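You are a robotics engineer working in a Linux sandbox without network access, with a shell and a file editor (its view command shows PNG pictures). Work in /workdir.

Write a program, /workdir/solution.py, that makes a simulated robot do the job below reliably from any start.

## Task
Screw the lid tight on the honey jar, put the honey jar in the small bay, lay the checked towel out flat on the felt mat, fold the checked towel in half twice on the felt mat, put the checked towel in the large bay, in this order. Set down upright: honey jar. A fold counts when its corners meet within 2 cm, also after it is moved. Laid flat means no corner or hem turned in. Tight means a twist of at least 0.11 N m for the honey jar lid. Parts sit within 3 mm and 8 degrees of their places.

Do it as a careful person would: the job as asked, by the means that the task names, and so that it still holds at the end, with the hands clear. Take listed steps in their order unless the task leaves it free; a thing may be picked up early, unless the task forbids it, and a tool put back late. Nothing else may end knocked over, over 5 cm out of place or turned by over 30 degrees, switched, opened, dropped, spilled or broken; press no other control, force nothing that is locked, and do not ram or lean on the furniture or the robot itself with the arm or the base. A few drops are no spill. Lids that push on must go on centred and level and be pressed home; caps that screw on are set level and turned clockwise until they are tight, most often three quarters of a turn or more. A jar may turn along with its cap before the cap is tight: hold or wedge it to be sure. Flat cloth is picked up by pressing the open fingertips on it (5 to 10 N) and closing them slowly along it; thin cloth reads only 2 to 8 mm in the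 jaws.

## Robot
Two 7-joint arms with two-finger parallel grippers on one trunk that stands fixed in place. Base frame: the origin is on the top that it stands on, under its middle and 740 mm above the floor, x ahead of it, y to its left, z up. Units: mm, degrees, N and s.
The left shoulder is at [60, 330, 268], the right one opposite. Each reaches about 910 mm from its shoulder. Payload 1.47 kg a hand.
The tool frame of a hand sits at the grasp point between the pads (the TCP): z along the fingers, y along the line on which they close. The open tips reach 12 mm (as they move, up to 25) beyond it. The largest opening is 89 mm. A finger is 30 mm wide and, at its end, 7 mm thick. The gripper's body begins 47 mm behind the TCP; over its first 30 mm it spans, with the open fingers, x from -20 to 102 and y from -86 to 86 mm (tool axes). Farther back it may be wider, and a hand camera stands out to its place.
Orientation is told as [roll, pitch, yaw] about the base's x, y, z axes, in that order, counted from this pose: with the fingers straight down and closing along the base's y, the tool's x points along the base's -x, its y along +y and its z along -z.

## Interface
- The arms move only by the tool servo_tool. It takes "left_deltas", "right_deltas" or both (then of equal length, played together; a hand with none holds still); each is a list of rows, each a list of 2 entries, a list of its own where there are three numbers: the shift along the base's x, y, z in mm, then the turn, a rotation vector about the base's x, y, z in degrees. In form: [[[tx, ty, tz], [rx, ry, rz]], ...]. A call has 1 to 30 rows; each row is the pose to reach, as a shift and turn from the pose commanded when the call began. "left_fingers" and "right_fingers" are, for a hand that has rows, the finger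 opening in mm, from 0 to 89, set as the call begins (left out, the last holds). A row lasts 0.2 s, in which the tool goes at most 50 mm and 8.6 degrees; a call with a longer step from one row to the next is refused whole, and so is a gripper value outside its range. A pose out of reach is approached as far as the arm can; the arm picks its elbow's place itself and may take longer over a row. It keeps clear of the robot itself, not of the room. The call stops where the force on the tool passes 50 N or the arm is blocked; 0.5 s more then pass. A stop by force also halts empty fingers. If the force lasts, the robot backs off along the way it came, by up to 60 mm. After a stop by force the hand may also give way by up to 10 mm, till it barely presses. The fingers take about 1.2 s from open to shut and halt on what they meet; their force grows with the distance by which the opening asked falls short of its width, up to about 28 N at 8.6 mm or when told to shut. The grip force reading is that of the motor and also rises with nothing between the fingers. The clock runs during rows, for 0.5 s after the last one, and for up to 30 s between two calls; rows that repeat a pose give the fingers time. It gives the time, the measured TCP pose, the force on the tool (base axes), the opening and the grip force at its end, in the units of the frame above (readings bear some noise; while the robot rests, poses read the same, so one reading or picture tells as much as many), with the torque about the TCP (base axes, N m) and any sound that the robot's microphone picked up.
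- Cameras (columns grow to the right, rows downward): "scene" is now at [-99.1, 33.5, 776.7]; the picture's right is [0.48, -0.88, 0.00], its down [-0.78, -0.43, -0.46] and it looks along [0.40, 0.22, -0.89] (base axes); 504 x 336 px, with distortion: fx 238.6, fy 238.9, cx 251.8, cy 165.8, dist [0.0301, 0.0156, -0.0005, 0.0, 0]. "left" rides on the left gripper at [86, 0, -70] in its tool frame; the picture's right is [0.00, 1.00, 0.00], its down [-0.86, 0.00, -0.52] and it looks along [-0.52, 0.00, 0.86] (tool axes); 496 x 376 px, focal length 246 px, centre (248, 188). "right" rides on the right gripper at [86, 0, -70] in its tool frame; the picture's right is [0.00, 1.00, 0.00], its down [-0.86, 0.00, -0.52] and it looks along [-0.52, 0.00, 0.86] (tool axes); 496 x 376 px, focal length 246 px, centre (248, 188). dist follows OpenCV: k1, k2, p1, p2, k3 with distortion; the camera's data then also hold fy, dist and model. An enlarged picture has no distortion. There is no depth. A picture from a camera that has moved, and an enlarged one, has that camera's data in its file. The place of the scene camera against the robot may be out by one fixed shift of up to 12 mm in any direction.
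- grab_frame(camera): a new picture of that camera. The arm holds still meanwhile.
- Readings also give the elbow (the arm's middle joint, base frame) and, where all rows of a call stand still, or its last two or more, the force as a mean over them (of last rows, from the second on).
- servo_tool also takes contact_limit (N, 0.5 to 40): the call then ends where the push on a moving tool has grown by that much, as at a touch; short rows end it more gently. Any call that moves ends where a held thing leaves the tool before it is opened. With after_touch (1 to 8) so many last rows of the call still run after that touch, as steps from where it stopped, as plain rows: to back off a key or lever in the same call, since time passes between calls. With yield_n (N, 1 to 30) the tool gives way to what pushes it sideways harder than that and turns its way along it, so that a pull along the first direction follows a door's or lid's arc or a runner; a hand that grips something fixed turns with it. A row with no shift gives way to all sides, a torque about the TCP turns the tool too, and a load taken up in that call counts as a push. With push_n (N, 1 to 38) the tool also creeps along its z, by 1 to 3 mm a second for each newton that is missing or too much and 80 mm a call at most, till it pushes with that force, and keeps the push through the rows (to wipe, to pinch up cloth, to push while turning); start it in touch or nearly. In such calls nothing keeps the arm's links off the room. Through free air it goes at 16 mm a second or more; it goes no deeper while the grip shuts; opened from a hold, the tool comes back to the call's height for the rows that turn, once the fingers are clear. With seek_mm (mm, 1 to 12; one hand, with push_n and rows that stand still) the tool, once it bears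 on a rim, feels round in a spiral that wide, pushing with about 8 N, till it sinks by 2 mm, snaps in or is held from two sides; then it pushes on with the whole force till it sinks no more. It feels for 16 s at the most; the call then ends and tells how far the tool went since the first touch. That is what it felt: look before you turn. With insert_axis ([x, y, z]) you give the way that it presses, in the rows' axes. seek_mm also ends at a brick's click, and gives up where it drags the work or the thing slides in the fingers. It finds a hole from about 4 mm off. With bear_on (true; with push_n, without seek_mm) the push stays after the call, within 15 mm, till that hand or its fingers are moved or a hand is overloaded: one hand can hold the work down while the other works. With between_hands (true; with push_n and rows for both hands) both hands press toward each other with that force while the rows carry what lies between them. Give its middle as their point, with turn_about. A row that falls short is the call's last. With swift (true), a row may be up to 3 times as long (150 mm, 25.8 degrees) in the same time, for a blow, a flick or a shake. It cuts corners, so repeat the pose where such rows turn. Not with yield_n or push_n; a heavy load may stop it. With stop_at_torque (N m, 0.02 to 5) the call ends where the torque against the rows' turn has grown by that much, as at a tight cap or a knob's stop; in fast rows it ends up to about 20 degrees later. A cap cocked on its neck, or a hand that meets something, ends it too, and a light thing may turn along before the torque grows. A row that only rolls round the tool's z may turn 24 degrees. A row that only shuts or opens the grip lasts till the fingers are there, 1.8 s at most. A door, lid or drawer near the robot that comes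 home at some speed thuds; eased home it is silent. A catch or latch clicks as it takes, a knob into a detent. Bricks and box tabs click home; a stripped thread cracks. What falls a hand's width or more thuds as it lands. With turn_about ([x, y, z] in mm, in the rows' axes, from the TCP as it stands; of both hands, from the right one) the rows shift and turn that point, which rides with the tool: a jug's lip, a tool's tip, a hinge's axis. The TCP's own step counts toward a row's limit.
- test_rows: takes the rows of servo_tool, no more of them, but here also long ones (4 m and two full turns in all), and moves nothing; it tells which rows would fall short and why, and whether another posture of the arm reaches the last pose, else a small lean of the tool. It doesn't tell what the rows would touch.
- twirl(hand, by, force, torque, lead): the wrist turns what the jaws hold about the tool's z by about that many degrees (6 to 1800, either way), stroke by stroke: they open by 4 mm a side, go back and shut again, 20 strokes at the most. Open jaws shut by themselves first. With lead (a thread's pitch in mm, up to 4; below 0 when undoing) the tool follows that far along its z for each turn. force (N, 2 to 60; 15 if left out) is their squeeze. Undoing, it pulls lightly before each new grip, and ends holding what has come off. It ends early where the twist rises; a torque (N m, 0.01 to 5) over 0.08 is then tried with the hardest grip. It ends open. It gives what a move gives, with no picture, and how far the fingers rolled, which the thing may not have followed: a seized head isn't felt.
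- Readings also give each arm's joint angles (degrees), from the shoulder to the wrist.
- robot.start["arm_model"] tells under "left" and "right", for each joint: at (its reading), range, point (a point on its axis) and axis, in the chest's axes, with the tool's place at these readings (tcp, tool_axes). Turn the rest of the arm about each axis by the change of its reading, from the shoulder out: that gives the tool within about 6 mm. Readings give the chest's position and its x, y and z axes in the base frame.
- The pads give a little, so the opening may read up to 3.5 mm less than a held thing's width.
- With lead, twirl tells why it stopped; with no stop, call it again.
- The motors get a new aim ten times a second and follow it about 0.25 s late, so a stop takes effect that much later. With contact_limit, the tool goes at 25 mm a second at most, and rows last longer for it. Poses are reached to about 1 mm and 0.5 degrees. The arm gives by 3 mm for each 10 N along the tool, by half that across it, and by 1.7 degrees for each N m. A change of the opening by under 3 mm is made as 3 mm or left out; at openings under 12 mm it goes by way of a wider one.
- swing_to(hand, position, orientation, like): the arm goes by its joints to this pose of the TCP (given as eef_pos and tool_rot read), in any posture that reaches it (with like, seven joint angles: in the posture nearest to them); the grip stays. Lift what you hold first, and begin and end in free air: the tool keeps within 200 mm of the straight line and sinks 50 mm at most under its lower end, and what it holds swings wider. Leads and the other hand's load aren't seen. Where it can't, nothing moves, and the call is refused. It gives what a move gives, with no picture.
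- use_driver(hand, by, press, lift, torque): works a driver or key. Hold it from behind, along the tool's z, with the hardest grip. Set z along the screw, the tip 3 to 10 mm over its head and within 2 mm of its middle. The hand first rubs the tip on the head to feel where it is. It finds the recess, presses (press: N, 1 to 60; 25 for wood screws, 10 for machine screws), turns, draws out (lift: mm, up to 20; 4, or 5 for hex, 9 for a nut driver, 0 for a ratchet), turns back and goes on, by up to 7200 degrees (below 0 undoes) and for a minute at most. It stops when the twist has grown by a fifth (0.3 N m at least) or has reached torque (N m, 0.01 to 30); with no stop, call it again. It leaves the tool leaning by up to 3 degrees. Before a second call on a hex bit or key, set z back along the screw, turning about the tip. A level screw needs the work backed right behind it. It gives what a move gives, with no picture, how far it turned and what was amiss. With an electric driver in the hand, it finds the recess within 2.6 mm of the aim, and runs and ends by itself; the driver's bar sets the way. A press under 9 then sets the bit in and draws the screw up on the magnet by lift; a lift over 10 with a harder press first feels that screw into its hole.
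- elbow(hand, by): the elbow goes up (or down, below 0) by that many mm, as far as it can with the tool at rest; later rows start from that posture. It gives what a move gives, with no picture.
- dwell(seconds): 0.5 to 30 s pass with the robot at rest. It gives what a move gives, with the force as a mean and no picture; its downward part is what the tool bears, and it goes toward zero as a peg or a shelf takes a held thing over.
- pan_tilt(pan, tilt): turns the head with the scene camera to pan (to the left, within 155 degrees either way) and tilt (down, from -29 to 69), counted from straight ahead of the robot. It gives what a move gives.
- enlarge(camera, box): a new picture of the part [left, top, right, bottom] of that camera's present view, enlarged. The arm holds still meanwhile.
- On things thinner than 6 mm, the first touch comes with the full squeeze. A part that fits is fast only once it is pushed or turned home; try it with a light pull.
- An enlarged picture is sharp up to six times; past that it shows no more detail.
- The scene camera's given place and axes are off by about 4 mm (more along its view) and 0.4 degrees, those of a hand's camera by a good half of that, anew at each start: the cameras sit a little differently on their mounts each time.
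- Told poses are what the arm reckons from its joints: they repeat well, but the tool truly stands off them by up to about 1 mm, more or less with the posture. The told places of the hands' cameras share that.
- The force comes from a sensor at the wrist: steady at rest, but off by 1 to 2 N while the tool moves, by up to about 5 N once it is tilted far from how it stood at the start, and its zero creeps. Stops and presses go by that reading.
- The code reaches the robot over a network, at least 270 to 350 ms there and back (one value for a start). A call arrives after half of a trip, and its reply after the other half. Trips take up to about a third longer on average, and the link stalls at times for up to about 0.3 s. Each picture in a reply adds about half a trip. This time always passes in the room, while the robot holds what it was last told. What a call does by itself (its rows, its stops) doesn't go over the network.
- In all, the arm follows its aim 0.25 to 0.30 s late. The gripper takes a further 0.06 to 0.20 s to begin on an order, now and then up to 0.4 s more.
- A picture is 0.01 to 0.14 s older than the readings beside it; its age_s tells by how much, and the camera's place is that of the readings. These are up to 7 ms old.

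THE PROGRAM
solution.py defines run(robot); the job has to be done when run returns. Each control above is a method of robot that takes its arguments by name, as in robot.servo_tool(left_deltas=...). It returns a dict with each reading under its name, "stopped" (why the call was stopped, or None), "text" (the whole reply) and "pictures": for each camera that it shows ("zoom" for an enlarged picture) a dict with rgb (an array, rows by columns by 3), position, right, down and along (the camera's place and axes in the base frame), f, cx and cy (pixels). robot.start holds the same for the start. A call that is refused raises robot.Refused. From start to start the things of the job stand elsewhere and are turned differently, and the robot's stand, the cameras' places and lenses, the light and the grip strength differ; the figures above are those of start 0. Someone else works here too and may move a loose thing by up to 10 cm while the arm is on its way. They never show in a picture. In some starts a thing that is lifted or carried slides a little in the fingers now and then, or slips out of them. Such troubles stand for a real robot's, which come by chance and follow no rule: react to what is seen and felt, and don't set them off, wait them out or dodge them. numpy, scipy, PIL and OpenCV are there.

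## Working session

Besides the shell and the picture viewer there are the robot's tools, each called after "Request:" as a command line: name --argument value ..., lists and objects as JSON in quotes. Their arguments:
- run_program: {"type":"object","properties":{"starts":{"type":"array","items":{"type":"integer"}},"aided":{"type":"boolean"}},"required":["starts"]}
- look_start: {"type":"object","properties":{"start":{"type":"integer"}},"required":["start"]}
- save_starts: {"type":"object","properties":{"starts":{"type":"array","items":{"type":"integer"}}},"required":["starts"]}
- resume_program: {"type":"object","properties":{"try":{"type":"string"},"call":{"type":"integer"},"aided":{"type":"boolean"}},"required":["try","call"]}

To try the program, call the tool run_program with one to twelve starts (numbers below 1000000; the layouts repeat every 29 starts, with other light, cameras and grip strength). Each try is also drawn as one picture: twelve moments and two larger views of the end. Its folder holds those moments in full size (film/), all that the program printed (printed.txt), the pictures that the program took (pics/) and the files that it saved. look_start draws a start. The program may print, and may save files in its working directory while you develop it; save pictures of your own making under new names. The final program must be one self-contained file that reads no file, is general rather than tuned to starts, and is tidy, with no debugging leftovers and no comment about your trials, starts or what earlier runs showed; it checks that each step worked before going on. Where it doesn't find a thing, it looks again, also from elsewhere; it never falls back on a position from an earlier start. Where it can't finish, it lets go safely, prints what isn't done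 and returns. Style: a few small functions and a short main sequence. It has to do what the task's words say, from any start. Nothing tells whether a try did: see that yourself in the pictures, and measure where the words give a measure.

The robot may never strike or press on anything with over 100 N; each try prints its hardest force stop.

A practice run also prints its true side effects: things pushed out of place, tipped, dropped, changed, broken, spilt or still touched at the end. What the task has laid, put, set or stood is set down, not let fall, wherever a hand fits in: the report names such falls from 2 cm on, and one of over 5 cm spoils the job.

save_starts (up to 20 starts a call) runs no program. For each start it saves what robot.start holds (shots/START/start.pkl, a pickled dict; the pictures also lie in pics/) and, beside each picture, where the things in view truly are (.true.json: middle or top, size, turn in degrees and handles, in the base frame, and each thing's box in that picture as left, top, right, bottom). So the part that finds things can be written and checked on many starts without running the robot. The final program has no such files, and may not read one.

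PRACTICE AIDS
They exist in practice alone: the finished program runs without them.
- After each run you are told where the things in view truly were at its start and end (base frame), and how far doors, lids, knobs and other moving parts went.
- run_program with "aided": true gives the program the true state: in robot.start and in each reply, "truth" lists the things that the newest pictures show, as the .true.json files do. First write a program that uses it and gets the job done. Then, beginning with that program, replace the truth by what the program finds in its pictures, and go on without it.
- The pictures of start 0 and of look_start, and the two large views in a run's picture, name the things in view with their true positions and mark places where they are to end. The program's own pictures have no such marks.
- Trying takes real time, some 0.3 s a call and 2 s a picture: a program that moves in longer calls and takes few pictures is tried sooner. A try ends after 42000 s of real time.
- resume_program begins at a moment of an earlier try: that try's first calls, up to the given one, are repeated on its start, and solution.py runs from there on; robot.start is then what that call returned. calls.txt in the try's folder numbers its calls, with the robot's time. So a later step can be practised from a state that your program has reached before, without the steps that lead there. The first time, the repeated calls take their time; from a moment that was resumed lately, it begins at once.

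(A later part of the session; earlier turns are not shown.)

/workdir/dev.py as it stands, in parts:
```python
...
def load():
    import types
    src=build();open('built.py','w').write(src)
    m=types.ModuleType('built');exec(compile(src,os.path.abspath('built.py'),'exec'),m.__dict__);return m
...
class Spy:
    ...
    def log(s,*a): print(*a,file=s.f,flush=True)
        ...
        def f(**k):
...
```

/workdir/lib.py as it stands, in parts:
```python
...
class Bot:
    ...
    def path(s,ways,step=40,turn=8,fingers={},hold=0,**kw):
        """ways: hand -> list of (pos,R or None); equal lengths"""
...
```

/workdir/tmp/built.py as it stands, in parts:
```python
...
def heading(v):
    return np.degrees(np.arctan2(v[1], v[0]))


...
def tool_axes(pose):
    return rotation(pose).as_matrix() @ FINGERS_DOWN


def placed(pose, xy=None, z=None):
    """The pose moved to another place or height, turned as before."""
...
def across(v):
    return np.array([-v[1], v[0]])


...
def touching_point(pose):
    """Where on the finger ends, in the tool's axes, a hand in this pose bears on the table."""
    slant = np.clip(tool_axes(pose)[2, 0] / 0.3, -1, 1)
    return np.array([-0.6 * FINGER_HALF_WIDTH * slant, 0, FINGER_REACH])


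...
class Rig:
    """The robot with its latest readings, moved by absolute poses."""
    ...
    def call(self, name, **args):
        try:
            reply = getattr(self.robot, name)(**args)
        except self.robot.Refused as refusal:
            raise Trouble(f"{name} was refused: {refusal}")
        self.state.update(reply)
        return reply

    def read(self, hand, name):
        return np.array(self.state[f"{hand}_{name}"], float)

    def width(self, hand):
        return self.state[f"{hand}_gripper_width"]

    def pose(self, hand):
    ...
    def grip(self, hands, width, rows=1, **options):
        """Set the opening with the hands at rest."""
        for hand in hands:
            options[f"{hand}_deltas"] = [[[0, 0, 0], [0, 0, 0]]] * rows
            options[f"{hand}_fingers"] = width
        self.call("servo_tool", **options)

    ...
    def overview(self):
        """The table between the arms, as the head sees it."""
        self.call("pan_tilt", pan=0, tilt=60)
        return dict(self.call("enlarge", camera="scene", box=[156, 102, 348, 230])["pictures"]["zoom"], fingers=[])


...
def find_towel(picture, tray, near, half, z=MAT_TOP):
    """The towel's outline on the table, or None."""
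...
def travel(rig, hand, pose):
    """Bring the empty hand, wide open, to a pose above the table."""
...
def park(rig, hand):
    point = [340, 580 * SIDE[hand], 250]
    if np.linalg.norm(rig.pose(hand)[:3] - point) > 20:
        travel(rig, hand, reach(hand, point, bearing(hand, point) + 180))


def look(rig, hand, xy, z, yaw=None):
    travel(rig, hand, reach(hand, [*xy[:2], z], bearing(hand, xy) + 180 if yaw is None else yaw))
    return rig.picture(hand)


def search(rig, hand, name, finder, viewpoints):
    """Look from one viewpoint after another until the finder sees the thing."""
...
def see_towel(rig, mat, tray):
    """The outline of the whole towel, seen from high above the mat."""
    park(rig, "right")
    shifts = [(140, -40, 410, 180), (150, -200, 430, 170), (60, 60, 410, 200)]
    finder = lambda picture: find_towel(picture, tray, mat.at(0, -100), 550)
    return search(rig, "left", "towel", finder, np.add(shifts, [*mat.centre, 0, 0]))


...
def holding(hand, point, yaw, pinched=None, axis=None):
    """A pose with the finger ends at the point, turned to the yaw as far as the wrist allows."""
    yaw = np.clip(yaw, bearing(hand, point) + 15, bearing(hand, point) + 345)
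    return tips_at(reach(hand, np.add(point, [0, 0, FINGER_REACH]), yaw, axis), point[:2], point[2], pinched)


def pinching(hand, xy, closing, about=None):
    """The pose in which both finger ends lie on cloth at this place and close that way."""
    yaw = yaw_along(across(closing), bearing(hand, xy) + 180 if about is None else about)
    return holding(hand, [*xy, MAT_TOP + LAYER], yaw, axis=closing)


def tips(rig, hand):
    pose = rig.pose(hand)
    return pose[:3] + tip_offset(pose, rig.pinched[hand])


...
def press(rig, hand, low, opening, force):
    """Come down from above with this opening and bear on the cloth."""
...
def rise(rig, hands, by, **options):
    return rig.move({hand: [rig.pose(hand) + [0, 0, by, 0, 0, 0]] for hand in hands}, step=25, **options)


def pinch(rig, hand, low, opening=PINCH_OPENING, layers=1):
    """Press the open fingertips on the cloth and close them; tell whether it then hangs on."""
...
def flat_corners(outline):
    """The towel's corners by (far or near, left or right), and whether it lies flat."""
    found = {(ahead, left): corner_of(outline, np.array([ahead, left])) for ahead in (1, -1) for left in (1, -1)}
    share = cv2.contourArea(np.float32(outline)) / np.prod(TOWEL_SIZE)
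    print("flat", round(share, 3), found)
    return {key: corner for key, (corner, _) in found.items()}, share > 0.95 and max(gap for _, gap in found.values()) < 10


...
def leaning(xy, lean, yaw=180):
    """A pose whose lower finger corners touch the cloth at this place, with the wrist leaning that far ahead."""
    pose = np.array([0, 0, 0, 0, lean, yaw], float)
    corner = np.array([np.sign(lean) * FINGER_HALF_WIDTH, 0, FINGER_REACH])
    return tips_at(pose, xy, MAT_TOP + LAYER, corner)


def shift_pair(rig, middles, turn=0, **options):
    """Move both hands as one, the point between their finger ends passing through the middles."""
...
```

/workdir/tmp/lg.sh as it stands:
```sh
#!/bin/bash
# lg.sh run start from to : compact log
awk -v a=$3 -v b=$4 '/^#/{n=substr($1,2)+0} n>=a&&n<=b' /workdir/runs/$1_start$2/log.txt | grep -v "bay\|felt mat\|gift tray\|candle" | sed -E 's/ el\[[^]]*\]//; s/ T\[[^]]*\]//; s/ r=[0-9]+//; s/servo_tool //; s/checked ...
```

```bash
cd /workdir; bash tmp/lg.sh 019 5 140 146; bash tmp/lg.sh 019 10 150 161;  bash tmp/lg.sh 019 3 122 133; bash tmp/lg.sh 019 6 139 146 ; bash tmp/lg.sh 019 12 126 133
```

```text
#140 t=299.5 grab_frame look<see_tip camera=right >>> near {'left': array([313. ,349.1]),'right': array([ 317. ,-109.6])} [np.float64(2.2384194496770005),np.float64(1.957069087366307)] 
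#141 t=302.2 press<draw_in left=0  l [324.7 336.6 104.3] [ 0 0 -179] F[-0.5 -0.4 0.2] w=0.0/21.3 j7=0 
#142 t=303.8 press<draw_in   l [324.4 337.2 29.4] [ 0 0 -178] F[-0.2 0.2 0.9] w=0.0/21.8 j7=0  * [[584,345,-67],[585,-104,-65],[324,-107,7],[319,346,4]] open=0.83 top=8 
#143 t=305.3 press<draw_in push_n=5 left=0  l [325.3 337.2 29.4] [ 0 0 -178] F[-0.4 -0.4 2.1] w=0.0/22.2 j7=0  * [[583,345,-67],[585,-104,-65],[324,-107,7],[319,346,4]] open=0.83 top=9 
#144 t=307.9 press<draw_in right=0  r [328.6 -98.1 103.9] [ 0 0 -124] F[ 0.4 0.6 -1. ] w=0.0/22.1 j7=-15  ! stopped in row 3 (left hand): the force on the tool passed its limit at 60 N (the readings are from after the stop)  * [[583,345,-67],[585,-104,-65],[324,-107,7],[319,347,4]] open=0.83 top=8 >>> fold_and_stow: stopped in row 3 (left hand): the force on the tool passed its limit at 60 N (the readings are from after the stop) 
#145 t=310.8 open_up<let_go left=70  l [324.1 337.8 29.4] [ 0 0 -178] F[-0.5 -0.1 -0.2] w=69.7/0.0 j7=0  * [[582,346,-65],[585,-104,-65],[324,-107,7],[319,328,4]] open=0.82 top=19 
#146 t=312.3 withdraw<open_up   l [323.9 337.8 139.1] [ 0 0 -178] F[-0.4 -0.2 0.1] w=69.7/0.0 j7=0  * [[582,346,-66],[585,-104,-65],[324,-107,7],[319,338,4]] open=0.83 top=15 

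#150 t=321.2 grab_frame look<see_tip camera=right >>> near {'left': array([261.4,287.5]),'right': array([ 289.9,-167.1])} [np.float64(4.123498111853664),np.float64(0.60523655995955)] 
#151 t=323.5 press<draw_in left=0  l [275.1 275. 105.8] [ 1 -5 158] F[-0.7 -0.4 -0.2] w=0.0/5.0 j7=-8 
#152 t=325.0 press<draw_in   l [275. 274.9 30.2] [ 0 -5 158] F[-0.9 -0.3 1.1] w=0.0/22.9 j7=-7  * [[535,296,-66],[549,-148,-85],[293,-163,6],[271,288,4]] open=0.79 top=9 
#153 t=326.6 press<draw_in push_n=5 left=0  l [275.6 274.6 30.2] [ 0 -4 158] F[ 0.2 -0.1 1.7] w=0.0/22.7 j7=-7  * [[535,296,-66],[549,-148,-85],[293,-163,6],[273,289,4]] open=0.79 top=10 
#154 t=328.6 press<draw_in right=0  r [ 301.8 -154.8 104. ] [ 0 0 -120] F[-0.4 -0.1 0.5] w=0.0/15.1 j7=-22 
#155 t=330.3 press<draw_in   r [ 302.6 -155.2 28.7] [ 0 0 -120] F[-0.3 0.3 1. ] w=0.0/15.5 j7=-22  * [[535,296,-66],[549,-148,-85],[293,-163,4],[273,289,4]] open=0.79 top=10 
#156 t=331.8 press<draw_in push_n=5 right=0  r [ 302.5 -155.3 28.4] [ 0 0 -120] F[-0.1 -1. 3.2] w=0.0/15.1 j7=-22  * [[535,296,-66],[549,-148,-85],[293,-163,4],[273,289,4]] open=0.79 top=9 
#157 t=335.1 draw_in<spread push_n=5  l [181.4 280.9 31.4] [ 0 -28 158] F[4.6 1.2 7.8] w=0.0/22.6 j7=-2  r [ 170.1 -141.3 29.7] [ 0 -6 -120] F[1.9 0.3 4.5] w=0.0/15.4 j7=-3  * [[541,212,-58],[472,-224,1],[158,-147,5],[276,295,4]] open=0.97 top=13 
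#158 t=336.4 rise<draw_in   l [177.2 282.4 73.6] [ 0 -28 158] F[ 0. -0.4 -0.2] w=0.0/23.0 j7=-2  r [ 169.5 -142.7 73.5] [ 0 -6 -120] F[-0.3 0.1 0.3] w=0.0/14.8 j7=-4  * [[541,212,-58],[472,-224,1],[158,-143,5],[276,295,4]] open=0.97 top=13 
#159 t=337.7 withdraw<travel   r [ 172.4 -136.5 140.2] [ 0 -6 -120] F[-0.3 0.1 0.2] w=0.0/15.4 j7=-4 
#160 t=340.8 swing_to travel<park   r [ 339.7 -580.4 249.8] [ 0 0 138] F[-0.4 0.1 0.3] w=0.0/15.1 j7=0 
#161 t=343.1 travel<park right=89  r [ 339.9 -579.9 249.7] [ 0 0 138] F[-0.3 0.3 0.4] w=88.7/0.1 j7=0 

#122 t=251.0 grab_frame look<see_tip camera=right >>> near {'left': array([331.4,351.2]),'right': array([ 323. ,-101.8])} [np.float64(5.0765868083696875),np.float64(0.4528566659373004)] 
#123 t=253.4 press<draw_in left=0  l [342.8 339.1 103.5] [ 0 -1 -179] F[0.1 0.8 0.8] w=11.5/1.4 j7=0 
#124 t=254.9 press<draw_in   l [344.2 339.1 29. ] [ 0 0 -179] F[0.6 0.2 1.6] w=0.0/18.1 j7=0  * [[573,343,-79],[581,-100,-71],[326,-101,4],[340,348,4]] open=0.79 top=8 
#125 t=256.4 press<draw_in push_n=5 left=0  l [344.1 339. 28.6] [ 0 0 -179] F[-4.9 0.3 12.1] w=0.0/18.5 j7=0  * [[574,343,-79],[580,-100,-71],[326,-101,4],[340,348,3]] open=0.79 top=8 
#126 t=257.9 press<draw_in right=0  r [335.2 -89.9 103.9] [ 0 0 -125] F[0.3 0.3 0.2] w=11.2/1.2 j7=-14  * [[574,343,-79],[580,-100,-71],[326,-101,4],[340,348,4]] open=0.79 top=8 
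#127 t=259.4 press<draw_in   r [335.3 -90. 28.9] [ 0 0 -125] F[-0.1 -0.6 1.4] w=0.0/18.1 j7=-13  * [[574,343,-79],[580,-100,-71],[327,-100,4],[340,348,3]] open=0.79 top=8 
#128 t=260.9 press<draw_in push_n=5 right=0  r [335.3 -90. 28.5] [ 0 0 -125] F[-3.5 -3.6 14.4] w=0.0/17.8 j7=-13  * [[574,343,-79],[580,-100,-71],[327,-100,3],[340,348,4]] open=0.79 top=8 
#129 t=264.2 draw_in<spread push_n=5  l [229. 333.6 32.7] [ 0 -18 -179] F[0. 0.3 0.3] w=0.0/18.4 j7=0  r [223.2 -95.7 28.5] [ 0 1 -125] F[ 3.5 -2. 9.3] w=0.0/18.2 j7=-2  * [[553,343,1],[542,-111,1],[215,-106,3],[227,343,4]] open=1.0 top=12 
#130 t=265.7 rise<draw_in   l [228.5 333.8 78. ] [ 0 -18 -179] F[-0.7 0.7 0.4] w=0.0/18.1 j7=0  r [220.9 -97.3 71.5] [ 0 0 -124] F[ 0. -0.2 0. ] w=0.0/17.9 j7=-4  * [[553,343,1],[542,-111,1],[216,-105,4],[227,342,4]] open=1.0 top=12 
#131 t=266.9 withdraw<travel   r [221. -97.4 139.9] [ 0 0 -125] F[-0.2 -0.3 -0.1] w=0.0/18.0 j7=-4 
#132 t=270.5 swing_to travel<park   r [ 339.4 -579.6 249.8] [ 0 0 138] F[ 0.2 -0.2 0.2] w=0.0/18.4 j7=0 
#133 t=273.6 travel<park right=89  r [ 339.5 -579.6 249.7] [ 0 0 138] F[-0.1 -0.1 0.1] w=88.7/0.1 j7=0 

#139 t=304.9 carry<carry_edge   l [324.9 304.3 334.4] [-11 0 -99] F[ 0.1 0. -0.4] w=2.2/27.6 j7=93  r [320.2 -61.6 333.4] [ 0 0 -127] F[-0.1 0.2 -0.4] w=3.7/6.4 j7=-8  * [[260,346,60],[331,90,156],[310,-58,263],[319,316,293]] open=0.17 top=327 
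#140 t=307.5 hang_between<lay_outward contact_limit=2.5  l [324.9 338.1 333.7] [-11 -1 -99] F[ 0.3 -1.7 0. ] w=2.2/27.2 j7=89  r [319.9 -96.2 333.2] [ 0 0 -127] F[-0.3 2. -0.4] w=3.7/6.7 j7=-12  * [[271,274,79],[326,76,171],[311,-91,263],[321,349,292]] open=0.14 top=330 >>> span 434.81054834638223 
#141 t=309.9 carry<carry_edge   l [229.3 338.2 322.4] [-36 -6 -97] F[ 0. -0.9 -0.4] w=2.2/27.7 j7=87  r [215.5 -94.2 324.5] [ 0 0 -127] F[-0.1 1.2 -0.4] w=3.7/6.6 j7=-3  * [[174,286,72],[215,76,160],[208,-91,254],[208,347,286]] open=0.14 top=318 
#142 t=315.1 carry<carry_edge   l [598.3 336.2 64.2] [ 0 0 -99] F[-0.2 -0.5 -0.1] w=2.2/28.0 j7=71  r [598.2 -93.7 65.7] [ 0 0 -127] F[-0.1 0.6 -0.4] w=3.7/6.4 j7=-30  * [[385,309,16],[490,78,6],[588,-92,-4],[601,346,22]] open=0.37 top=58 
#143 t=317.4 release<lay_outward left=44 right=44  l [598.2 336.5 64.2] [ 0 0 -99] F[ 0. 0. -0.2] w=43.7/0.1 j7=71  r [597.1 -93.9 65.8] [ 0 0 -127] F[-0.1 0. -0.3] w=43.7/0.1 j7=-30  * [[667,127,-739],[584,304,-737],[499,176,-734],[559,173,-690]] open=0.18 top=-671 
#144 t=318.8 rise<release   l [598.5 336.2 109.6] [ 0 0 -99] F[0.2 0.4 0.3] w=43.7/0.2 j7=73  r [597.1 -94. 110. ] [ 0 0 -127] F[-0.1 0. -0.3] w=43.7/0.0 j7=-30 
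#145 t=319.8 withdraw<travel   l [598.6 336.6 139.6] [ 0 0 -99] F[ 0.5 -0.2 -0.1] w=43.7/0.1 j7=74 
#146 t=322.2 swing_to travel<look   l [368.2 348.6 219.8] [ 0 0 -177] F[0.2 0.2 0.2] w=43.7/0.0 j7=0 

#126 t=286.0 carry<carry_edge   l [323.8 255.1 333.8] [ 8 0 75] F[ 0. 0. -0.5] w=3.2/8.6 j7=-82  r [ 319.7 -112.5 334.8] [ 0 0 -141] F[-0.1 0.4 0. ] w=2.8/6.1 j7=5  * [[321,-127,299],[322,267,292],[361,285,160],[285,83,125]] open=0.18 top=326 
#127 t=288.1 hang_between<lay_outward contact_limit=2.5  l [323.3 277.5 334. ] [ 8 0 75] F[ 0.2 -0.8 -0.3] w=3.2/8.8 j7=-85  r [ 319.4 -136.3 334.3] [ 0 0 -141] F[-0.1 1.2 -0.1] w=2.8/5.9 j7=3  * [[323,-150,304],[324,287,292],[341,341,161],[317,78,142]] open=0.14 top=327 >>> span 414.64598567257485 
#128 t=290.4 carry<carry_edge   l [227.4 272.8 321.5] [32 -2 74] F[ 0.1 -0.5 -0.2] w=3.2/8.5 j7=-80  r [ 215.5 -133.5 324.1] [ 0 0 -141] F[ 0.1 1. -0.3] w=2.8/6.1 j7=12  * [[218,-147,293],[217,288,282],[264,329,162],[228,77,127]] open=0.14 top=315 
#129 t=294.3 carry<carry_edge   l [543.3 276.5 63.6] [ 0 0 75] F[ 0.2 -0.7 -0.2] w=3.2/8.4 j7=-105  r [ 543.2 -133.9 64.7] [ 0 0 -141] F[ 0.1 1.1 -0.2] w=2.8/6.0 j7=-25  * [[546,-148,34],[550,285,21],[414,360,4],[390,86,12]] open=0.38 top=56 
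#130 t=296.6 release<lay_outward left=44 right=44  l [543. 276.6 64. ] [ 0 0 75] F[-0.2 0.1 0. ] w=43.2/0.2 j7=-105  r [ 542.8 -134.2 64.6] [ 0 0 -141] F[0. 0.2 0. ] w=44.0/0.0 j7=-25  * [[492,61,-739],[480,108,-723],[642,91,-737],[455,93,-737]] open=0.16 top=-650 
#131 t=297.9 rise<release   l [542.6 277.3 109.1] [ 0 0 75] F[-0.1 0. -0.2] w=43.2/0.1 j7=-103  r [ 542.7 -134.3 109.7] [ 0 0 -141] F[ 0. 0.1 -0.1] w=44.0/0.1 j7=-23 
#132 t=298.9 withdraw<travel   l [543.4 277. 141. ] [ 0 0 75] F[-0.1 0.2 0.1] w=43.2/0.1 j7=-102 
#133 t=302.1 swing_to travel<look   l [346.7 286.9 219.8] [ 0 -4 172] F[ 0.3 0.1 -0.1] w=43.2/0.0 j7=0 
```

```bash
cd /workdir; cp solution.py tmp/sol_019.py; cp -r src tmp/src_019; cat > solution.py <<'E'
import sys,os,traceback,time;sys.path.insert(0,'/workdir');sys.path.insert(0,'/workdir/tmp')
import dev, numpy as np
def run(robot):
    M=dev.load();spy=dev.Spy(robot);rig=M.Rig(spy)
    M.print=lambda *a:(print(*a),spy.log('>>>',*a))
    print(time.strftime('%T'))
    import exp3
    try:exp3.go(M,rig,spy)
    except M.Trouble as t:M.print('TROUBLE',t,[f.name for f in traceback.extract_tb(t.__traceback__)][1:])
    print(time.strftime('%T'))
E
cat > tmp/exp3.py <<'E'
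def go(M,rig,spy):
    rig.grip(['left'],50);rig.grip(['left'],60)
E
sed -n 18,26p runs/018_start2/calls.txt | cut -c1-150
```

```text
18 40.9 s grab_frame
19 45.0 s servo_tool
20 45.4 s grab_frame
21 47.2 s servo_tool
22 50.0 s swing_to
23 52.4 s servo_tool
24 53.5 s servo_tool
25 56.7 s swing_to
26 59.0 s servo_tool
```

Request:
resume_program --try "018_start2" --call 20 --aided true

```text
start 2: the program ran to its end; ended at 49 s after 2 calls; force stops 0; side effects: none; picture: runs/020_start2/film.png
truly, at the start (base frame, mm): honey jar middle [203.0, -225.0, 31.0], turned -80.0 degrees; honey jar lid middle [373.0, -234.0, 6.0], turned 128.0 degrees; small bay top [427.0, 535.0, 6.0], turned 90.0 degrees; checked towel middle [244.0, 157.0, 24.0], its own corners [[109.0, 134.0, 12.0], [196.0, 207.0, 4.0], [356.0, 174.0, 4.0], [263.0, 82.0, 14.0]], 27% lying open; felt mat top [265.0, 110.0, 3.0], turned 90.0 degrees; gift tray middle [275.0, 535.0, 20.0], turned -90.0 degrees
truly, at the end (base frame, mm): honey jar middle [203.0, -225.0, 31.0], turned -80.0 degrees; honey jar lid middle [373.0, -234.0, 6.0], turned 128.0 degrees; small bay top [427.0, 535.0, 6.0], turned 90.0 degrees; checked towel middle [244.0, 157.0, 24.0], its own corners [[109.0, 134.0, 12.0], [196.0, 207.0, 4.0], [356.0, 174.0, 4.0], [263.0, 82.0, 14.0]], 27% lying open; felt mat top [265.0, 110.0, 3.0], turned 90.0 degrees; gift tray middle [275.0, 535.0, 20.0], turned -90.0 degrees
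11:51:29
11:51:44
```

Request:
resume_program --try "018_start2" --call 22 --aided true

```text
start 2: the program ran to its end; ended at 54 s after 2 calls; force stops 0; side effects: none; picture: runs/021_start2/film.png
truly, at the start (base frame, mm): honey jar middle [203.0, -225.0, 31.0], turned -80.0 degrees; honey jar lid middle [373.0, -234.0, 6.0], turned 128.0 degrees; small bay top [427.0, 535.0, 6.0], turned 90.0 degrees; checked towel middle [244.0, 157.0, 24.0], its own corners [[109.0, 134.0, 12.0], [196.0, 207.0, 4.0], [356.0, 174.0, 4.0], [263.0, 82.0, 14.0]], 27% lying open; felt mat top [265.0, 110.0, 3.0], turned 90.0 degrees; gift tray middle [275.0, 535.0, 20.0], turned -90.0 degrees
truly, at the end (base frame, mm): honey jar middle [203.0, -225.0, 31.0], turned -80.0 degrees; honey jar lid middle [373.0, -234.0, 6.0], turned 128.0 degrees; checked towel middle [244.0, 157.0, 24.0], its own corners [[109.0, 134.0, 12.0], [196.0, 207.0, 4.0], [356.0, 174.0, 4.0], [263.0, 82.0, 14.0]], 27% lying open; felt mat top [265.0, 110.0, 3.0], turned 90.0 degrees; gift tray middle [275.0, 535.0, 20.0], turned -90.0 degrees
11:52:49
11:53:01
```

Request:
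resume_program --try "018_start2" --call 20 --aided true

```text
start 2: the program ran to its end; ended at 49 s after 2 calls; force stops 0; side effects: none; picture: runs/022_start2/film.png
truly, at the start (base frame, mm): honey jar middle [203.0, -225.0, 31.0], turned -80.0 degrees; honey jar lid middle [373.0, -234.0, 6.0], turned 128.0 degrees; small bay top [427.0, 535.0, 6.0], turned 90.0 degrees; checked towel middle [244.0, 157.0, 24.0], its own corners [[109.0, 134.0, 12.0], [196.0, 207.0, 4.0], [356.0, 174.0, 4.0], [263.0, 82.0, 14.0]], 27% lying open; felt mat top [265.0, 110.0, 3.0], turned 90.0 degrees; gift tray middle [275.0, 535.0, 20.0], turned -90.0 degrees
truly, at the end (base frame, mm): honey jar middle [203.0, -225.0, 31.0], turned -80.0 degrees; honey jar lid middle [373.0, -234.0, 6.0], turned 128.0 degrees; checked towel middle [244.0, 157.0, 24.0], its own corners [[109.0, 134.0, 12.0], [196.0, 207.0, 4.0], [356.0, 174.0, 4.0], [263.0, 82.0, 14.0]], 27% lying open; felt mat top [265.0, 110.0, 3.0], turned 90.0 degrees; gift tray middle [275.0, 535.0, 20.0], turned -90.0 degrees
11:53:48
11:54:01
```

```bash
cd /workdir; grep -h -A1 -E "press<pinch push_n=7|pinch<.* push_n=7" runs/019_*/log.txt | grep -E "^ +[lr] " | python3 -c "
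import sys,re,numpy as np,collections
D=collections.defaultdict(list)
for l in sys.stdin:
    a=re.findall(r'\[([^]]*)\]',l);p,r,F=[np.array(x.split(),float) for x in a[:3]];w=float(re.search(r'w=([\d.]+)',l)[1])
    if abs(r[0])<=1 and abs(r[1])<=1 and F[2]>3:D[int(round(w/3)*3)].append(p[2]+F[2]*0.3)
for w in sorted(D):print(w,len(D[w]),np.percentile(D[w],[0,25,50]).round(1))
"; bash tmp/lg.sh 019 23 124 128;  bash tmp/lg.sh 019 23 184 189; bash tmp/lg.sh 019 2 93 97; grep -A3 "^#96" runs/019_start2/log.txt | head -5; grep REFUSED runs/019*/log.txt
```

```text
3 86 [27.5 31.  31.4]
6 10 [31.  31.5 32. ]
9 2 [33.3 33.8 34.2]
12 2 [32.4 33.8 35.2]
42 4 [30.5 30.6 30.6]
45 102 [26.4 30.3 30.6]
48 1 [29.8 29.8 29.8]
51 2 [29.2 29.3 29.4]

#124 t=254.9 swing_to travel<look   l [335.8 -94.9 219. ] [ 0 0 123] F[ 0.6 -0.3 -0.2] w=88.3/0.0 j7=0  * [[341,-155,20],[302,-471,132],[265,-309,1],[455,-109,8]] open=0.3 top=165 
#125 t=254.9 grab_frame look<see_tip camera=left 
#126 t=257.7 press<pinch left=44  l [ 277. -125.1 105.1] [ 0 0 97] F[ 0.5 -0.1 0.3] w=43.5/0.1 j7=-17 
#127 t=259.4 press<pinch   l [ 280.7 -145.4 72.9] [-1 4 96] F[-0.7 1.3 6.4] w=44.5/1.0 j7=-16  ! stopped in row 3 (left hand): the force on the tool passed its limit at 58 N (the readings are from after the stop)  * honey jar [290,-150,25] yaw=-84 tilt=90  * honey jar lid [263,-153,25] yaw=-84 tilt=90  * [[340,-155,20],[302,-471,132],[265,-309,1],[455,-109,8]] open=0.3 top=165 >>> fold_and_stow: stopped in row 3 (left hand): the force on the tool passed its limit at 58 N (the readings are from after the stop) 
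#128 t=260.9 withdraw<travel   l [ 280.2 -140.5 137.5] [-1 4 96] F[ 0.6 -0.2 0.3] w=50.7/0.0 j7=-17  * honey jar [290,-149,25] yaw=-84 tilt=90  * honey jar lid [263,-152,25] yaw=-84 tilt=90 

#184 t=388.4 grab_frame look<see_tip camera=right 
#185 t=391.1 travel<look right=89  r [ 335.3 -163.7 219.8] [ 0 0 -149] F[ 0.2 -0.4 -0.1] w=88.7/0.0 j7=6 
#186 t=391.1 grab_frame look<see_tip camera=right 
#187 t=395.2 press<pinch right=44  r [ 281. -162.9 104.4] [ 0 0 -78] F[-0.1 -0.5 -0.1] w=44.5/0.1 j7=-50 
#188 t=396.8 press<pinch   r [ 297.1 -150.9 69.2] [ 2 2 -78] F[-0.8 -0.6 1.2] w=51.7/0.0 j7=-52  ! stopped in row 3 (right hand): the force on the tool passed its limit at 68 N (the readings are from after the stop)  * honey jar [310,-137,25] yaw=-79 tilt=90  * honey jar lid [284,-142,25] yaw=-79 tilt=90  * [[305,-218,2],[330,179,4],[248,250,70],[221,-5,32]] open=0.29 top=94 >>> fold_and_stow: stopped in row 3 (right hand): the force on the tool passed its limit at 68 N (the readings are from after the stop) 
#189 t=398.1 withdraw<travel   r [ 295.2 -153.7 140.2] [ 2 2 -78] F[ 0.1 -0.8 0.3] w=50.7/0.1 j7=-51  * [[306,-218,2],[330,179,4],[248,250,69],[220,-5,32]] open=0.29 top=94 

#93 t=193.5 swing_to travel<look   r [336.2 95.1 220.5] [ 0 0 -123] F[ 0.2 -0.2 0.6] w=88.9/0.1 j7=0 
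#94 t=193.5 grab_frame look<see_tip camera=right  * [[132,167,12],[431,287,12],[316,428,78],[247,268,6]] open=0.36 top=164 
#95 t=195.7 travel<look right=89  r [335.1 206.4 219.1] [ 0 0 -117] F[-0.1 -0.5 0.4] w=88.9/0.0 j7=0 
#96 t=195.7 grab_frame look<see_tip camera=right 97 swing_to ['travel','look'] REFUSED it found no way there; nothing moved {'hand': 'right','position': [134.20896623037967,193.70327596867935,220.0],'like': [81.93485881927076,0.0,0.0,130.0,0.0,60.0,-0.0],'orientation': [0.0,0.0,-98.06514118072924]} >>> fold_and_stow: swing_to was refused: it found no way there; nothing moved 
#96 t=195.7 r=870 grab_frame look<see_tip camera=right
97 swing_to ['travel', 'look'] REFUSED it found no way there; nothing moved {'hand': 'right', 'position': [134.20896623037967, 193.70327596867935, 220.0], 'like': [81.93485881927076, 0.0, 0.0, 130.0, 0.0, 60.0, -0.0], 'orientation': [0.0, 0.0, -98.06514118072924]}
>>> fold_and_stow: swing_to was refused: it found no way there; nothing moved
#98 t=200.0 r=936 swing_to travel<park 
runs/019_start2/log.txt:97 swing_to ['travel', 'look'] REFUSED it found no way there; nothing moved {'hand': 'right', 'position': [134.20896623037967, 193.70327596867935, 220.0], 'like': [81.93485881927076, 0.0, 0.0, 130.0, 0.0, 60.0, -0.0], 'orientation': [0.0, 0.0, -98.06514118072924]}
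```

```bash
cd /workdir; cat > tmp/exp3.py <<'E'
import numpy as np
X,Y=np.eye(2)
def boxes(M):
    def box(c,size):
        c=np.array(c[:2]);return M.Box([c+np.array(size)/2*[a,b] for a in(1,-1) for b in(1,-1)])
    return box([315,160],M.MAT_SIZE),box([325,585],M.TRAY_SIZE)
def short(w): return 13*(max(w-22,0)/67)**2
def go(M,rig,spy):
    mat,tray=boxes(M)
    def truth(tag=''):
        t=spy.truth['checked towel'];M.print(tag,np.array(t['own_corners']).astype(int).tolist(),t['lies_open'],t['top_z'],'w',rig.width('left'),rig.width('right'))
    M.park(rig,'left')
    edge={'left':np.array([331.4,351.2]),'right':np.array([323.,-101.8])}
    mid=(edge['left']+edge['right'])/2+14*X;turn=M.heading(edge['left']-edge['right'])-90
    low=M.holding('right',[*mid,M.MAT_TOP+1.5-short(70)],180+turn)
    M.travel(rig,'right',M.placed(low,z=140))
    M.press(rig,'right',low,70,8);truth('pressed')
    end=M.placed(rig.pose('right'),[520-335+14,125]);end[5]=180
    rig.go('right',end,step=12,push_n=8);truth('dragged')
    M.rise(rig,['right'],45)
    M.flat_corners(M.see_towel(rig,mat,tray));truth('end')
E
```

```text
(no output)
```

Request:
resume_program --try "019_start3" --call 122 --aided true

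```text
start 3: the program ran to its end; ended at 266 s after 7 calls; force stops 0; side effects: none; picture: runs/023_start3/film.png
truly, at the start (base frame, mm): honey jar middle [442.0, -174.0, 31.0], turned -157.0 degrees; honey jar lid middle [188.0, -174.0, 6.0], turned -61.0 degrees; small bay top [477.0, 585.0, 6.0], turned 90.0 degrees; checked towel middle [339.0, 221.0, 26.0], its own corners [[237.0, 115.0, 5.0], [281.0, 251.0, 4.0], [437.0, 284.0, 4.0], [399.0, 149.0, 22.0]], 25% lying open; felt mat top [315.0, 160.0, 3.0], turned 90.0 degrees; large bay top [280.0, 585.0, 6.0], turned 90.0 degrees; gift tray middle [325.0, 585.0, 20.0], turned -90.0 degrees
truly, at the end (base frame, mm): honey jar middle [479.0, 583.0, 37.0], turned -129.0 degrees; honey jar lid middle [479.0, 583.0, 64.0], turned 54.0 degrees; small bay top [477.0, 585.0, 6.0], turned 90.0 degrees; checked towel middle [363.0, 124.0, 5.0], its own corners [[539.0, 313.0, 1.0], [533.0, -76.0, 3.0], [208.0, -99.0, 4.0], [225.0, 346.0, 4.0]], 94% lying open; felt mat top [315.0, 160.0, 3.0], turned 90.0 degrees; large bay top [280.0, 585.0, 6.0], turned 90.0 degrees; gift tray middle [325.0, 585.0, 20.0], turned -90.0 degrees
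12:51:31
pressed [[574, 343, -79], [580, -100, -71], [326, -101, 4], [340, 348, 4]] 0.79 7.0 w 88.3 71.3
dragged [[541, 313, 1], [534, -76, 3], [209, -99, 4], [227, 346, 4]] 0.94 35.0 w 88.3 71.3
TROUBLE stopped in row 2 (right hand): the held thing left the tool; the commanded pose is now the measured one ['go', 'rise', 'move']
12:53:48
```

```bash
cd /workdir; ls runs/023_start3 runs/023_start3/film; cat runs/023_start3/log.txt | cut -c1-200 | tail -22
```

```text
runs/023_start3:
built.py
calls.txt
film
film.png
log.txt
pics
printed.txt
solution.py

runs/023_start3/film:
00_0s.png
01_21s.png
02_39s.png
03_58s.png
04_78s.png
05_95s.png
06_107s.png
07_130s.png
08_156s.png
09_195s.png
10_236s.png
11_266s.png
      * large bay [280, 585, 6] yaw=90 tilt=None
      * gift tray [325, 585, 20] yaw=-90 tilt=0
#2 t=257.1 r=25 swing_to travel<run 
      r [341.  125.3 140. ] [  0   0 179] F[-0.2 -0.1  0.4] T[0.04, -0.05, -0.02] w=88.7/0.0 el[ 133 -212  531] j7=59
#3 t=258.7 r=35 servo_tool press<run right_fingers=70
      r [341.9 124.1  97.1] [  0   0 179] F[ 0.1 -0.1  0.1] T[0.04, 0.0, -0.02] w=70.1/0.1 el[ 143 -198  522] j7=59
#4 t=260.2 r=45 servo_tool press<run 
      r [340.9 125.   23. ] [  0   0 179] F[ 0.  -0.4  2.5] T[0.0, 0.04, -0.04] w=70.1/0.4 el[ 161 -168  497] j7=59
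      * checked towel [[573, 343, -79], [581, -100, -71], [326, -101, 4], [340, 348, 4]] open=0.79 top=7
#5 t=261.6 r=68 servo_tool press<run push_n=8 right_fingers=70
      r [340.8 125.6  22.3] [  0   0 179] F[-1.8 -2.5  7.8] T[-0.11, 0.03, -0.06] w=71.3/3.0 el[ 161 -167  496] j7=60
      * checked towel [[574, 343, -79], [580, -100, -71], [326, -101, 4], [340, 348, 4]] open=0.79 top=7
>>> pressed [[574, 343, -79], [580, -100, -71], [326, -101, 4], [340, 348, 4]] 0.79 7.0 w 88.3 71.3
#6 t=264.9 r=120 servo_tool run<<module> push_n=8
      r [203.1 126.2  22.3] [ -1   0 180] F[ 4.7 -0.2  8.5] T[0.1, -0.05, -0.03] w=71.3/2.4 el[ 113 -183  521] j7=74
      * checked towel [[541, 313, 1], [534, -76, 3], [209, -99, 4], [227, 346, 4]] open=0.94 top=35
>>> dragged [[541, 313, 1], [534, -76, 3], [209, -99, 4], [227, 346, 4]] 0.94 35.0 w 88.3 71.3
#7 t=266.1 r=138 servo_tool rise<run 
      r [198.5 123.8  61.9] [   0    0 -180] F[-0.2 -0.3 -0.2] T[0.05, -0.05, -0.03] w=70.1/0.0 el[ 103 -207  536] j7=74
      ! stopped in row 2 (right hand): the held thing left the tool; the commanded pose is now the measured one
      * checked towel [[539, 313, 1], [533, -76, 3], [208, -99, 4], [225, 346, 4]] open=0.94 top=35
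>>> TROUBLE stopped in row 2 (right hand): the held thing left the tool; the commanded pose is now the measured one ['go', 'rise', 'move']
```

View /workdir/runs/023_start3/film.png

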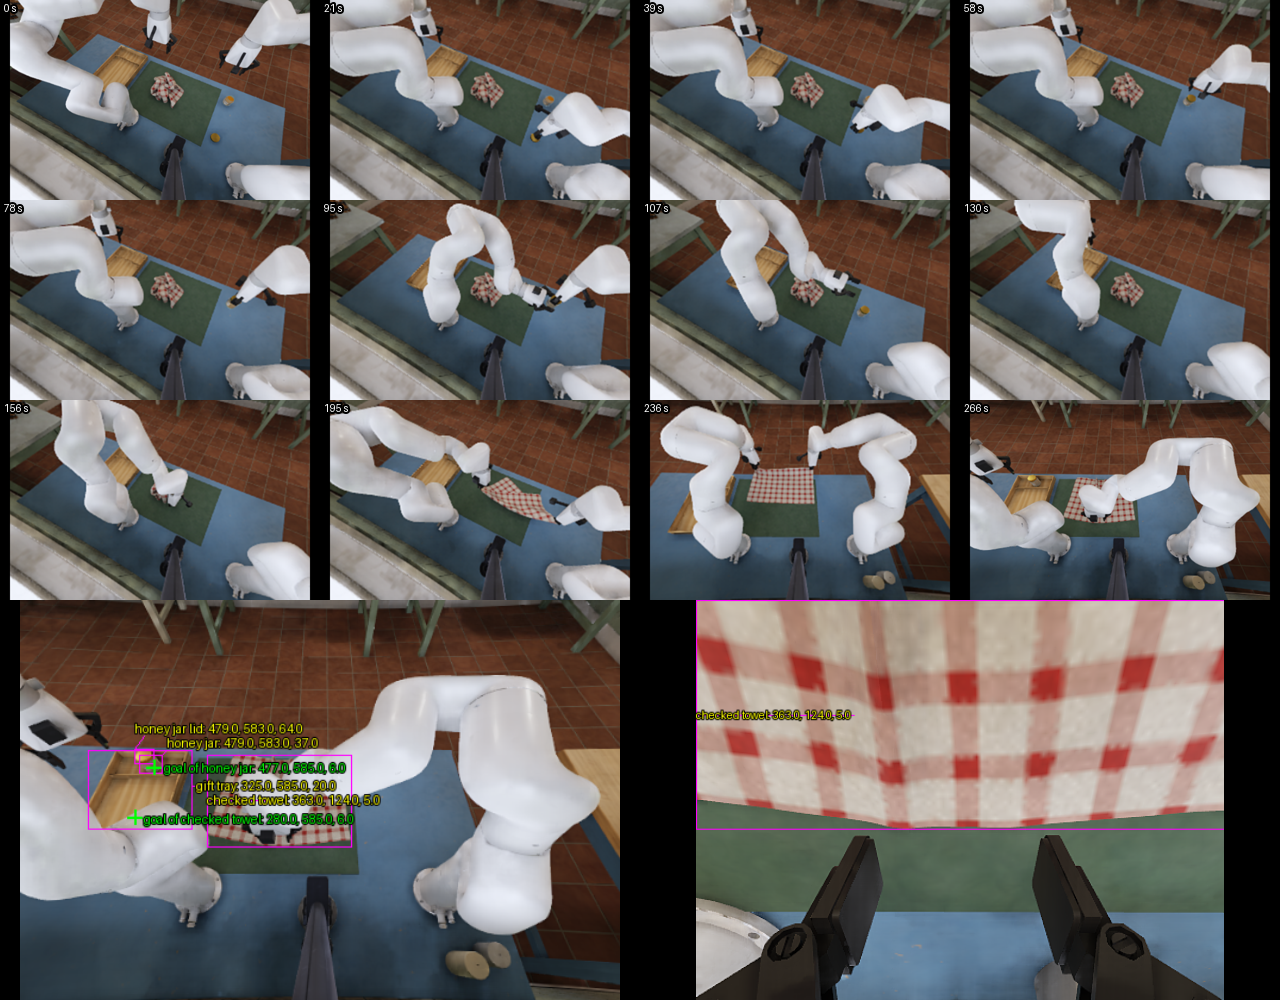

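```bash
cd /workdir; cat > tmp/exp3.py <<'E'
import numpy as np,json
from scipy.spatial.transform import Rotation as R
X,Y=np.eye(2)
def boxes(M):
    def box(c,size):
        c=np.array(c[:2]);return M.Box([c+np.array(size)/2*[a,b] for a in(1,-1) for b in(1,-1)])
    return box([315,160],M.MAT_SIZE),box([325,585],M.TRAY_SIZE)
def short(w): return 13*(max(w-22,0)/67)**2
def go(M,rig,spy):
    Q=json.load(open('/workdir/tmp/queue.json'));job=Q.pop(0);json.dump(Q,open('/workdir/tmp/queue.json','w'));M.print(job)
    mat,tray=boxes(M)
    def C():return np.array(spy.truth['checked towel']['own_corners'])
    def truth(tag=''):
        t=spy.truth['checked towel'];M.print(tag,C().astype(int).tolist(),t['lies_open'],t['top_z'],'w',rig.width('left'),rig.width('right'))
    def scoop_pose(inner,outward,yaw,w,tilt,z):
        p=np.array([0,0,0,*(tilt*M.across(outward)),yaw]);A=M.tool_axes(p)
        s=-np.sign(A[:2,1]@outward)
        p[:3]=np.array([*inner,z])-A@[0,s*w/2,M.FINGER_REACH-short(w)];return p
    def lever(hand,outward,zero):
        F=rig.read(hand,'force')-zero[0];T=rig.read(hand,'ft_torque')-zero[1]
        T=T-np.cross(M.tool_axes(rig.pose(hand))[:,2]*0.022,F)
        return -1000*(T[:2]@M.across(outward))/max(F[2],1),F[2]
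    def scoop(hand,edge,outward,yaw,w,thick,force=8,pin=True,gap=5):
        inner=edge+(gap-w)*outward;tilt=lambda w:np.degrees(np.arcsin(thick/(w+4)))
        low=scoop_pose(inner,outward,yaw,w,tilt(w),M.MAT_TOP+thick+1.5)
        M.travel(rig,hand,M.placed(low,z=130));rig.go(hand,M.placed(low,z=low[2]+20),fingers=w,rest=2)
        zero=rig.read(hand,'force'),rig.read(hand,'ft_torque')
        rig.go(hand,low,step=10);rig.grip([hand],w,rows=4,push_n=force);M.print('lever',lever(hand,outward,zero),rig.pose(hand))
        if pin:
            z=M.MAT_TOP+thick+1.5+rig.pose(hand)[2]-low[2]
            for v in np.linspace(w,20,4)[1:]:
                p=scoop_pose(inner,outward,yaw,v,min(tilt(v),7),z)
                rig.go(hand,p,fingers=float(v),step=4,push_n=force);M.print('lever',v,lever(hand,outward,zero),rig.pose(hand));truth()
        rig.grip([hand],0,rows=2,push_n=force);truth('closed')
        rig.pinched[hand]=np.array([0,0,M.FINGER_REACH]);M.rise(rig,[hand],14,may_stop=True)
    def plain(hand,low,w,force):
        M.travel(rig,hand,M.placed(low,z=130));M.press(rig,hand,M.placed(low,z=low[2]-short(w)+1),w,force);rig.grip([hand],w,rows=3,push_n=force)
        rig.grip([hand],0,rows=2,push_n=force);truth('closed');rig.pinched[hand]=M.touching_point(low);M.rise(rig,[hand],14,may_stop=True)
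    if job['kind'] in('plain','scoop'):
        hem=np.array([512.,120]);c0=C()
        if job['kind']=='plain':plain('left',M.leaning(hem-job['inset']*X,job['lean']) if job['lean'] else M.pinching('left',hem-job['inset']*X,Y,180),job['w'],job['force'])
        else:scoop('left',hem,X,270,job['w'],job['thick'],job.get('force',8),job.get('pin',True))
        M.rise(rig,['left'],70,may_stop=True);truth('lifted')
        rig.call('enlarge',camera='left',box=[124,60,372,300])
        if (np.abs(c0[:,1]-120)-np.abs(C()[:,1]-120)).min()<22:return
        M.rise(rig,['left'],-60,may_stop=True)
        crease=np.array([349.,120]);o=M.find_towel(rig.overview(),tray,crease,150,6)
        crease[0]=o[np.abs(o[:,1]-120)<25,0].min();M.print('crease',crease)
        low=M.leaning(crease+5*X,-17);low[5]=360
        M.travel(rig,'right',low+[-60,-120,120,0,0,0]);rig.go('right',low+[-25,0,75,0,0,0],fingers=44)
        M.pinch(rig,'right',low);truth('crease pinched')
        x,y,_=(M.tips(rig,'left')+M.tips(rig,'right'))/2
        M.shift_pair(rig,[[x,y,250]],step=30);truth('hang');M.print(M.tips(rig,'left'),M.tips(rig,'right'))
        rig.go('right',rig.pose('right')-[25,0,0,0,0,0],contact_limit=2,may_stop=True);truth('taut');M.print(M.tips(rig,'right'));rig.overview()
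        x,y,_=(M.tips(rig,'left')+M.tips(rig,'right'))/2
        M.shift_pair(rig,[[x,y+110,240]],rest=2)
        M.shift_pair(rig,[[x,y-20,140],[x,y-130,40],[x,y-160,M.MAT_TOP+10]],step=25);truth('laid')
        rig.grip(M.HANDS,36,rows=3);M.rise(rig,M.HANDS,45,may_stop=True);M.rise(rig,M.HANDS,25,may_stop=True)
        rig.go('right',rig.pose('right')+[-30,-120,70,0,0,0]);M.look(rig,'left',(x+20,y-40),220,180);truth('end')
E
cat > tmp/queue.json <<'E'
[{"kind":"scoop","w":58,"thick":3.0},{"kind":"plain","w":56,"force":22,"inset":12,"lean":0},{"kind":"plain","w":50,"force":16,"inset":3,"lean":17}]
E
```

```text
(no output)
```

Request:
resume_program --try "019_start3" --call 164 --aided true

```text
start 3: the program ran to its end; ended at 350 s after 6 calls; force stops 0; side effects: gift towel is still touched; picture: runs/024_start3/film.png
truly, at the start (base frame, mm): honey jar middle [442.0, -174.0, 31.0], turned -157.0 degrees; honey jar lid middle [188.0, -174.0, 6.0], turned -61.0 degrees; small bay top [477.0, 585.0, 6.0], turned 90.0 degrees; checked towel middle [339.0, 221.0, 26.0], its own corners [[237.0, 115.0, 5.0], [281.0, 251.0, 4.0], [437.0, 284.0, 4.0], [399.0, 149.0, 22.0]], 25% lying open; felt mat top [315.0, 160.0, 3.0], turned 90.0 degrees; large bay top [280.0, 585.0, 6.0], turned 90.0 degrees; gift tray middle [325.0, 585.0, 20.0], turned -90.0 degrees
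truly, at the end (base frame, mm): honey jar middle [479.0, 583.0, 37.0], turned -129.0 degrees; honey jar lid middle [479.0, 583.0, 64.0], turned 54.0 degrees; small bay top [477.0, 585.0, 6.0], turned 90.0 degrees; checked towel middle [435.0, 121.0, 5.0], its own corners [[512.0, 346.0, 6.0], [514.0, -104.0, 5.0], [513.0, -107.0, 4.0], [512.0, 345.0, 4.0]], 51% lying open; felt mat top [315.0, 160.0, 3.0], turned 90.0 degrees; large bay top [280.0, 585.0, 6.0], turned 90.0 degrees
13:33:48
{'kind': 'scoop', 'w': 58, 'thick': 3.0}
lever (np.float64(16.356312835889163), np.float64(7.8)) [490.2 119.8  25.3  -0.    2.2 270. ]
lever 45.333333333333336 (np.float64(29.76164943292323), np.float64(6.5)) [486.2 119.6  27.6  -0.1   2.7 270.1]
 [[511, 347, 6], [513, -106, 5], [512, -110, 4], [512, 347, 4]] 0.52 13.0 w 46.5 88.7
TROUBLE stopped in row 3 (left hand): the held thing left the tool; the commanded pose is now the measured one ['go', 'scoop', 'go', 'move']
13:34:58
```

Request:
resume_program --try "019_start3" --call 164 --aided true

```text
start 3: the program ran to its end; ended at 357 s after 9 calls; force stops 0; side effects: gift towel is still touched; picture: runs/025_start3/film.png
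truly, at the start (base frame, mm): honey jar middle [442.0, -174.0, 31.0], turned -157.0 degrees; honey jar lid middle [188.0, -174.0, 6.0], turned -61.0 degrees; small bay top [477.0, 585.0, 6.0], turned 90.0 degrees; checked towel middle [339.0, 221.0, 26.0], its own corners [[237.0, 115.0, 5.0], [281.0, 251.0, 4.0], [437.0, 284.0, 4.0], [399.0, 149.0, 22.0]], 25% lying open; felt mat top [315.0, 160.0, 3.0], turned 90.0 degrees; large bay top [280.0, 585.0, 6.0], turned 90.0 degrees; gift tray middle [325.0, 585.0, 20.0], turned -90.0 degrees
truly, at the end (base frame, mm): honey jar middle [479.0, 583.0, 37.0], turned -129.0 degrees; honey jar lid middle [479.0, 583.0, 64.0], turned 54.0 degrees; small bay top [477.0, 585.0, 6.0], turned 90.0 degrees; checked towel middle [449.0, 119.0, 15.0], its own corners [[563.0, 287.0, 1.0], [547.0, -59.0, 1.0], [513.0, -109.0, 4.0], [513.0, 342.0, 10.0]], 50% lying open; felt mat top [315.0, 160.0, 3.0], turned 90.0 degrees; large bay top [280.0, 585.0, 6.0], turned 90.0 degrees
13:36:18
{'kind': 'plain', 'w': 56, 'force': 22, 'inset': 12, 'lean': 0}
closed [[541, 323, 1], [530, -85, 2], [513, -109, 4], [513, 342, 10]] 0.51 25.0 w 3.1 88.7
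lifted [[563, 287, 1], [547, -59, 1], [513, -109, 4], [513, 342, 10]] 0.5 92.0 w 2.8 88.7
13:38:51
```

Request:
resume_program --try "019_start3" --call 164 --aided true

```text
start 3: the program ran to its end; ended at 356 s after 9 calls; force stops 0; side effects: gift towel is still touched; picture: runs/026_start3/film.png
truly, at the start (base frame, mm): honey jar middle [442.0, -174.0, 31.0], turned -157.0 degrees; honey jar lid middle [188.0, -174.0, 6.0], turned -61.0 degrees; small bay top [477.0, 585.0, 6.0], turned 90.0 degrees; checked towel middle [339.0, 221.0, 26.0], its own corners [[237.0, 115.0, 5.0], [281.0, 251.0, 4.0], [437.0, 284.0, 4.0], [399.0, 149.0, 22.0]], 25% lying open; felt mat top [315.0, 160.0, 3.0], turned 90.0 degrees; large bay top [280.0, 585.0, 6.0], turned 90.0 degrees; gift tray middle [325.0, 585.0, 20.0], turned -90.0 degrees
truly, at the end (base frame, mm): honey jar middle [479.0, 583.0, 37.0], turned -129.0 degrees; honey jar lid middle [479.0, 583.0, 64.0], turned 54.0 degrees; small bay top [477.0, 585.0, 6.0], turned 90.0 degrees; checked towel middle [451.0, 118.0, 17.0], its own corners [[562.0, 282.0, 1.0], [555.0, -46.0, 1.0], [514.0, -107.0, 4.0], [519.0, 336.0, 10.0]], 49% lying open; felt mat top [315.0, 160.0, 3.0], turned 90.0 degrees; large bay top [280.0, 585.0, 6.0], turned 90.0 degrees
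13:40:07
{'kind': 'plain', 'w': 50, 'force': 16, 'inset': 3, 'lean': 17}
closed [[540, 322, 1], [530, -87, 2], [514, -107, 4], [520, 336, 9]] 0.5 23.0 w 4.3 88.7
lifted [[562, 282, 1], [555, -46, 1], [514, -107, 4], [519, 336, 10]] 0.49 99.0 w 2.8 88.7
13:42:36
```

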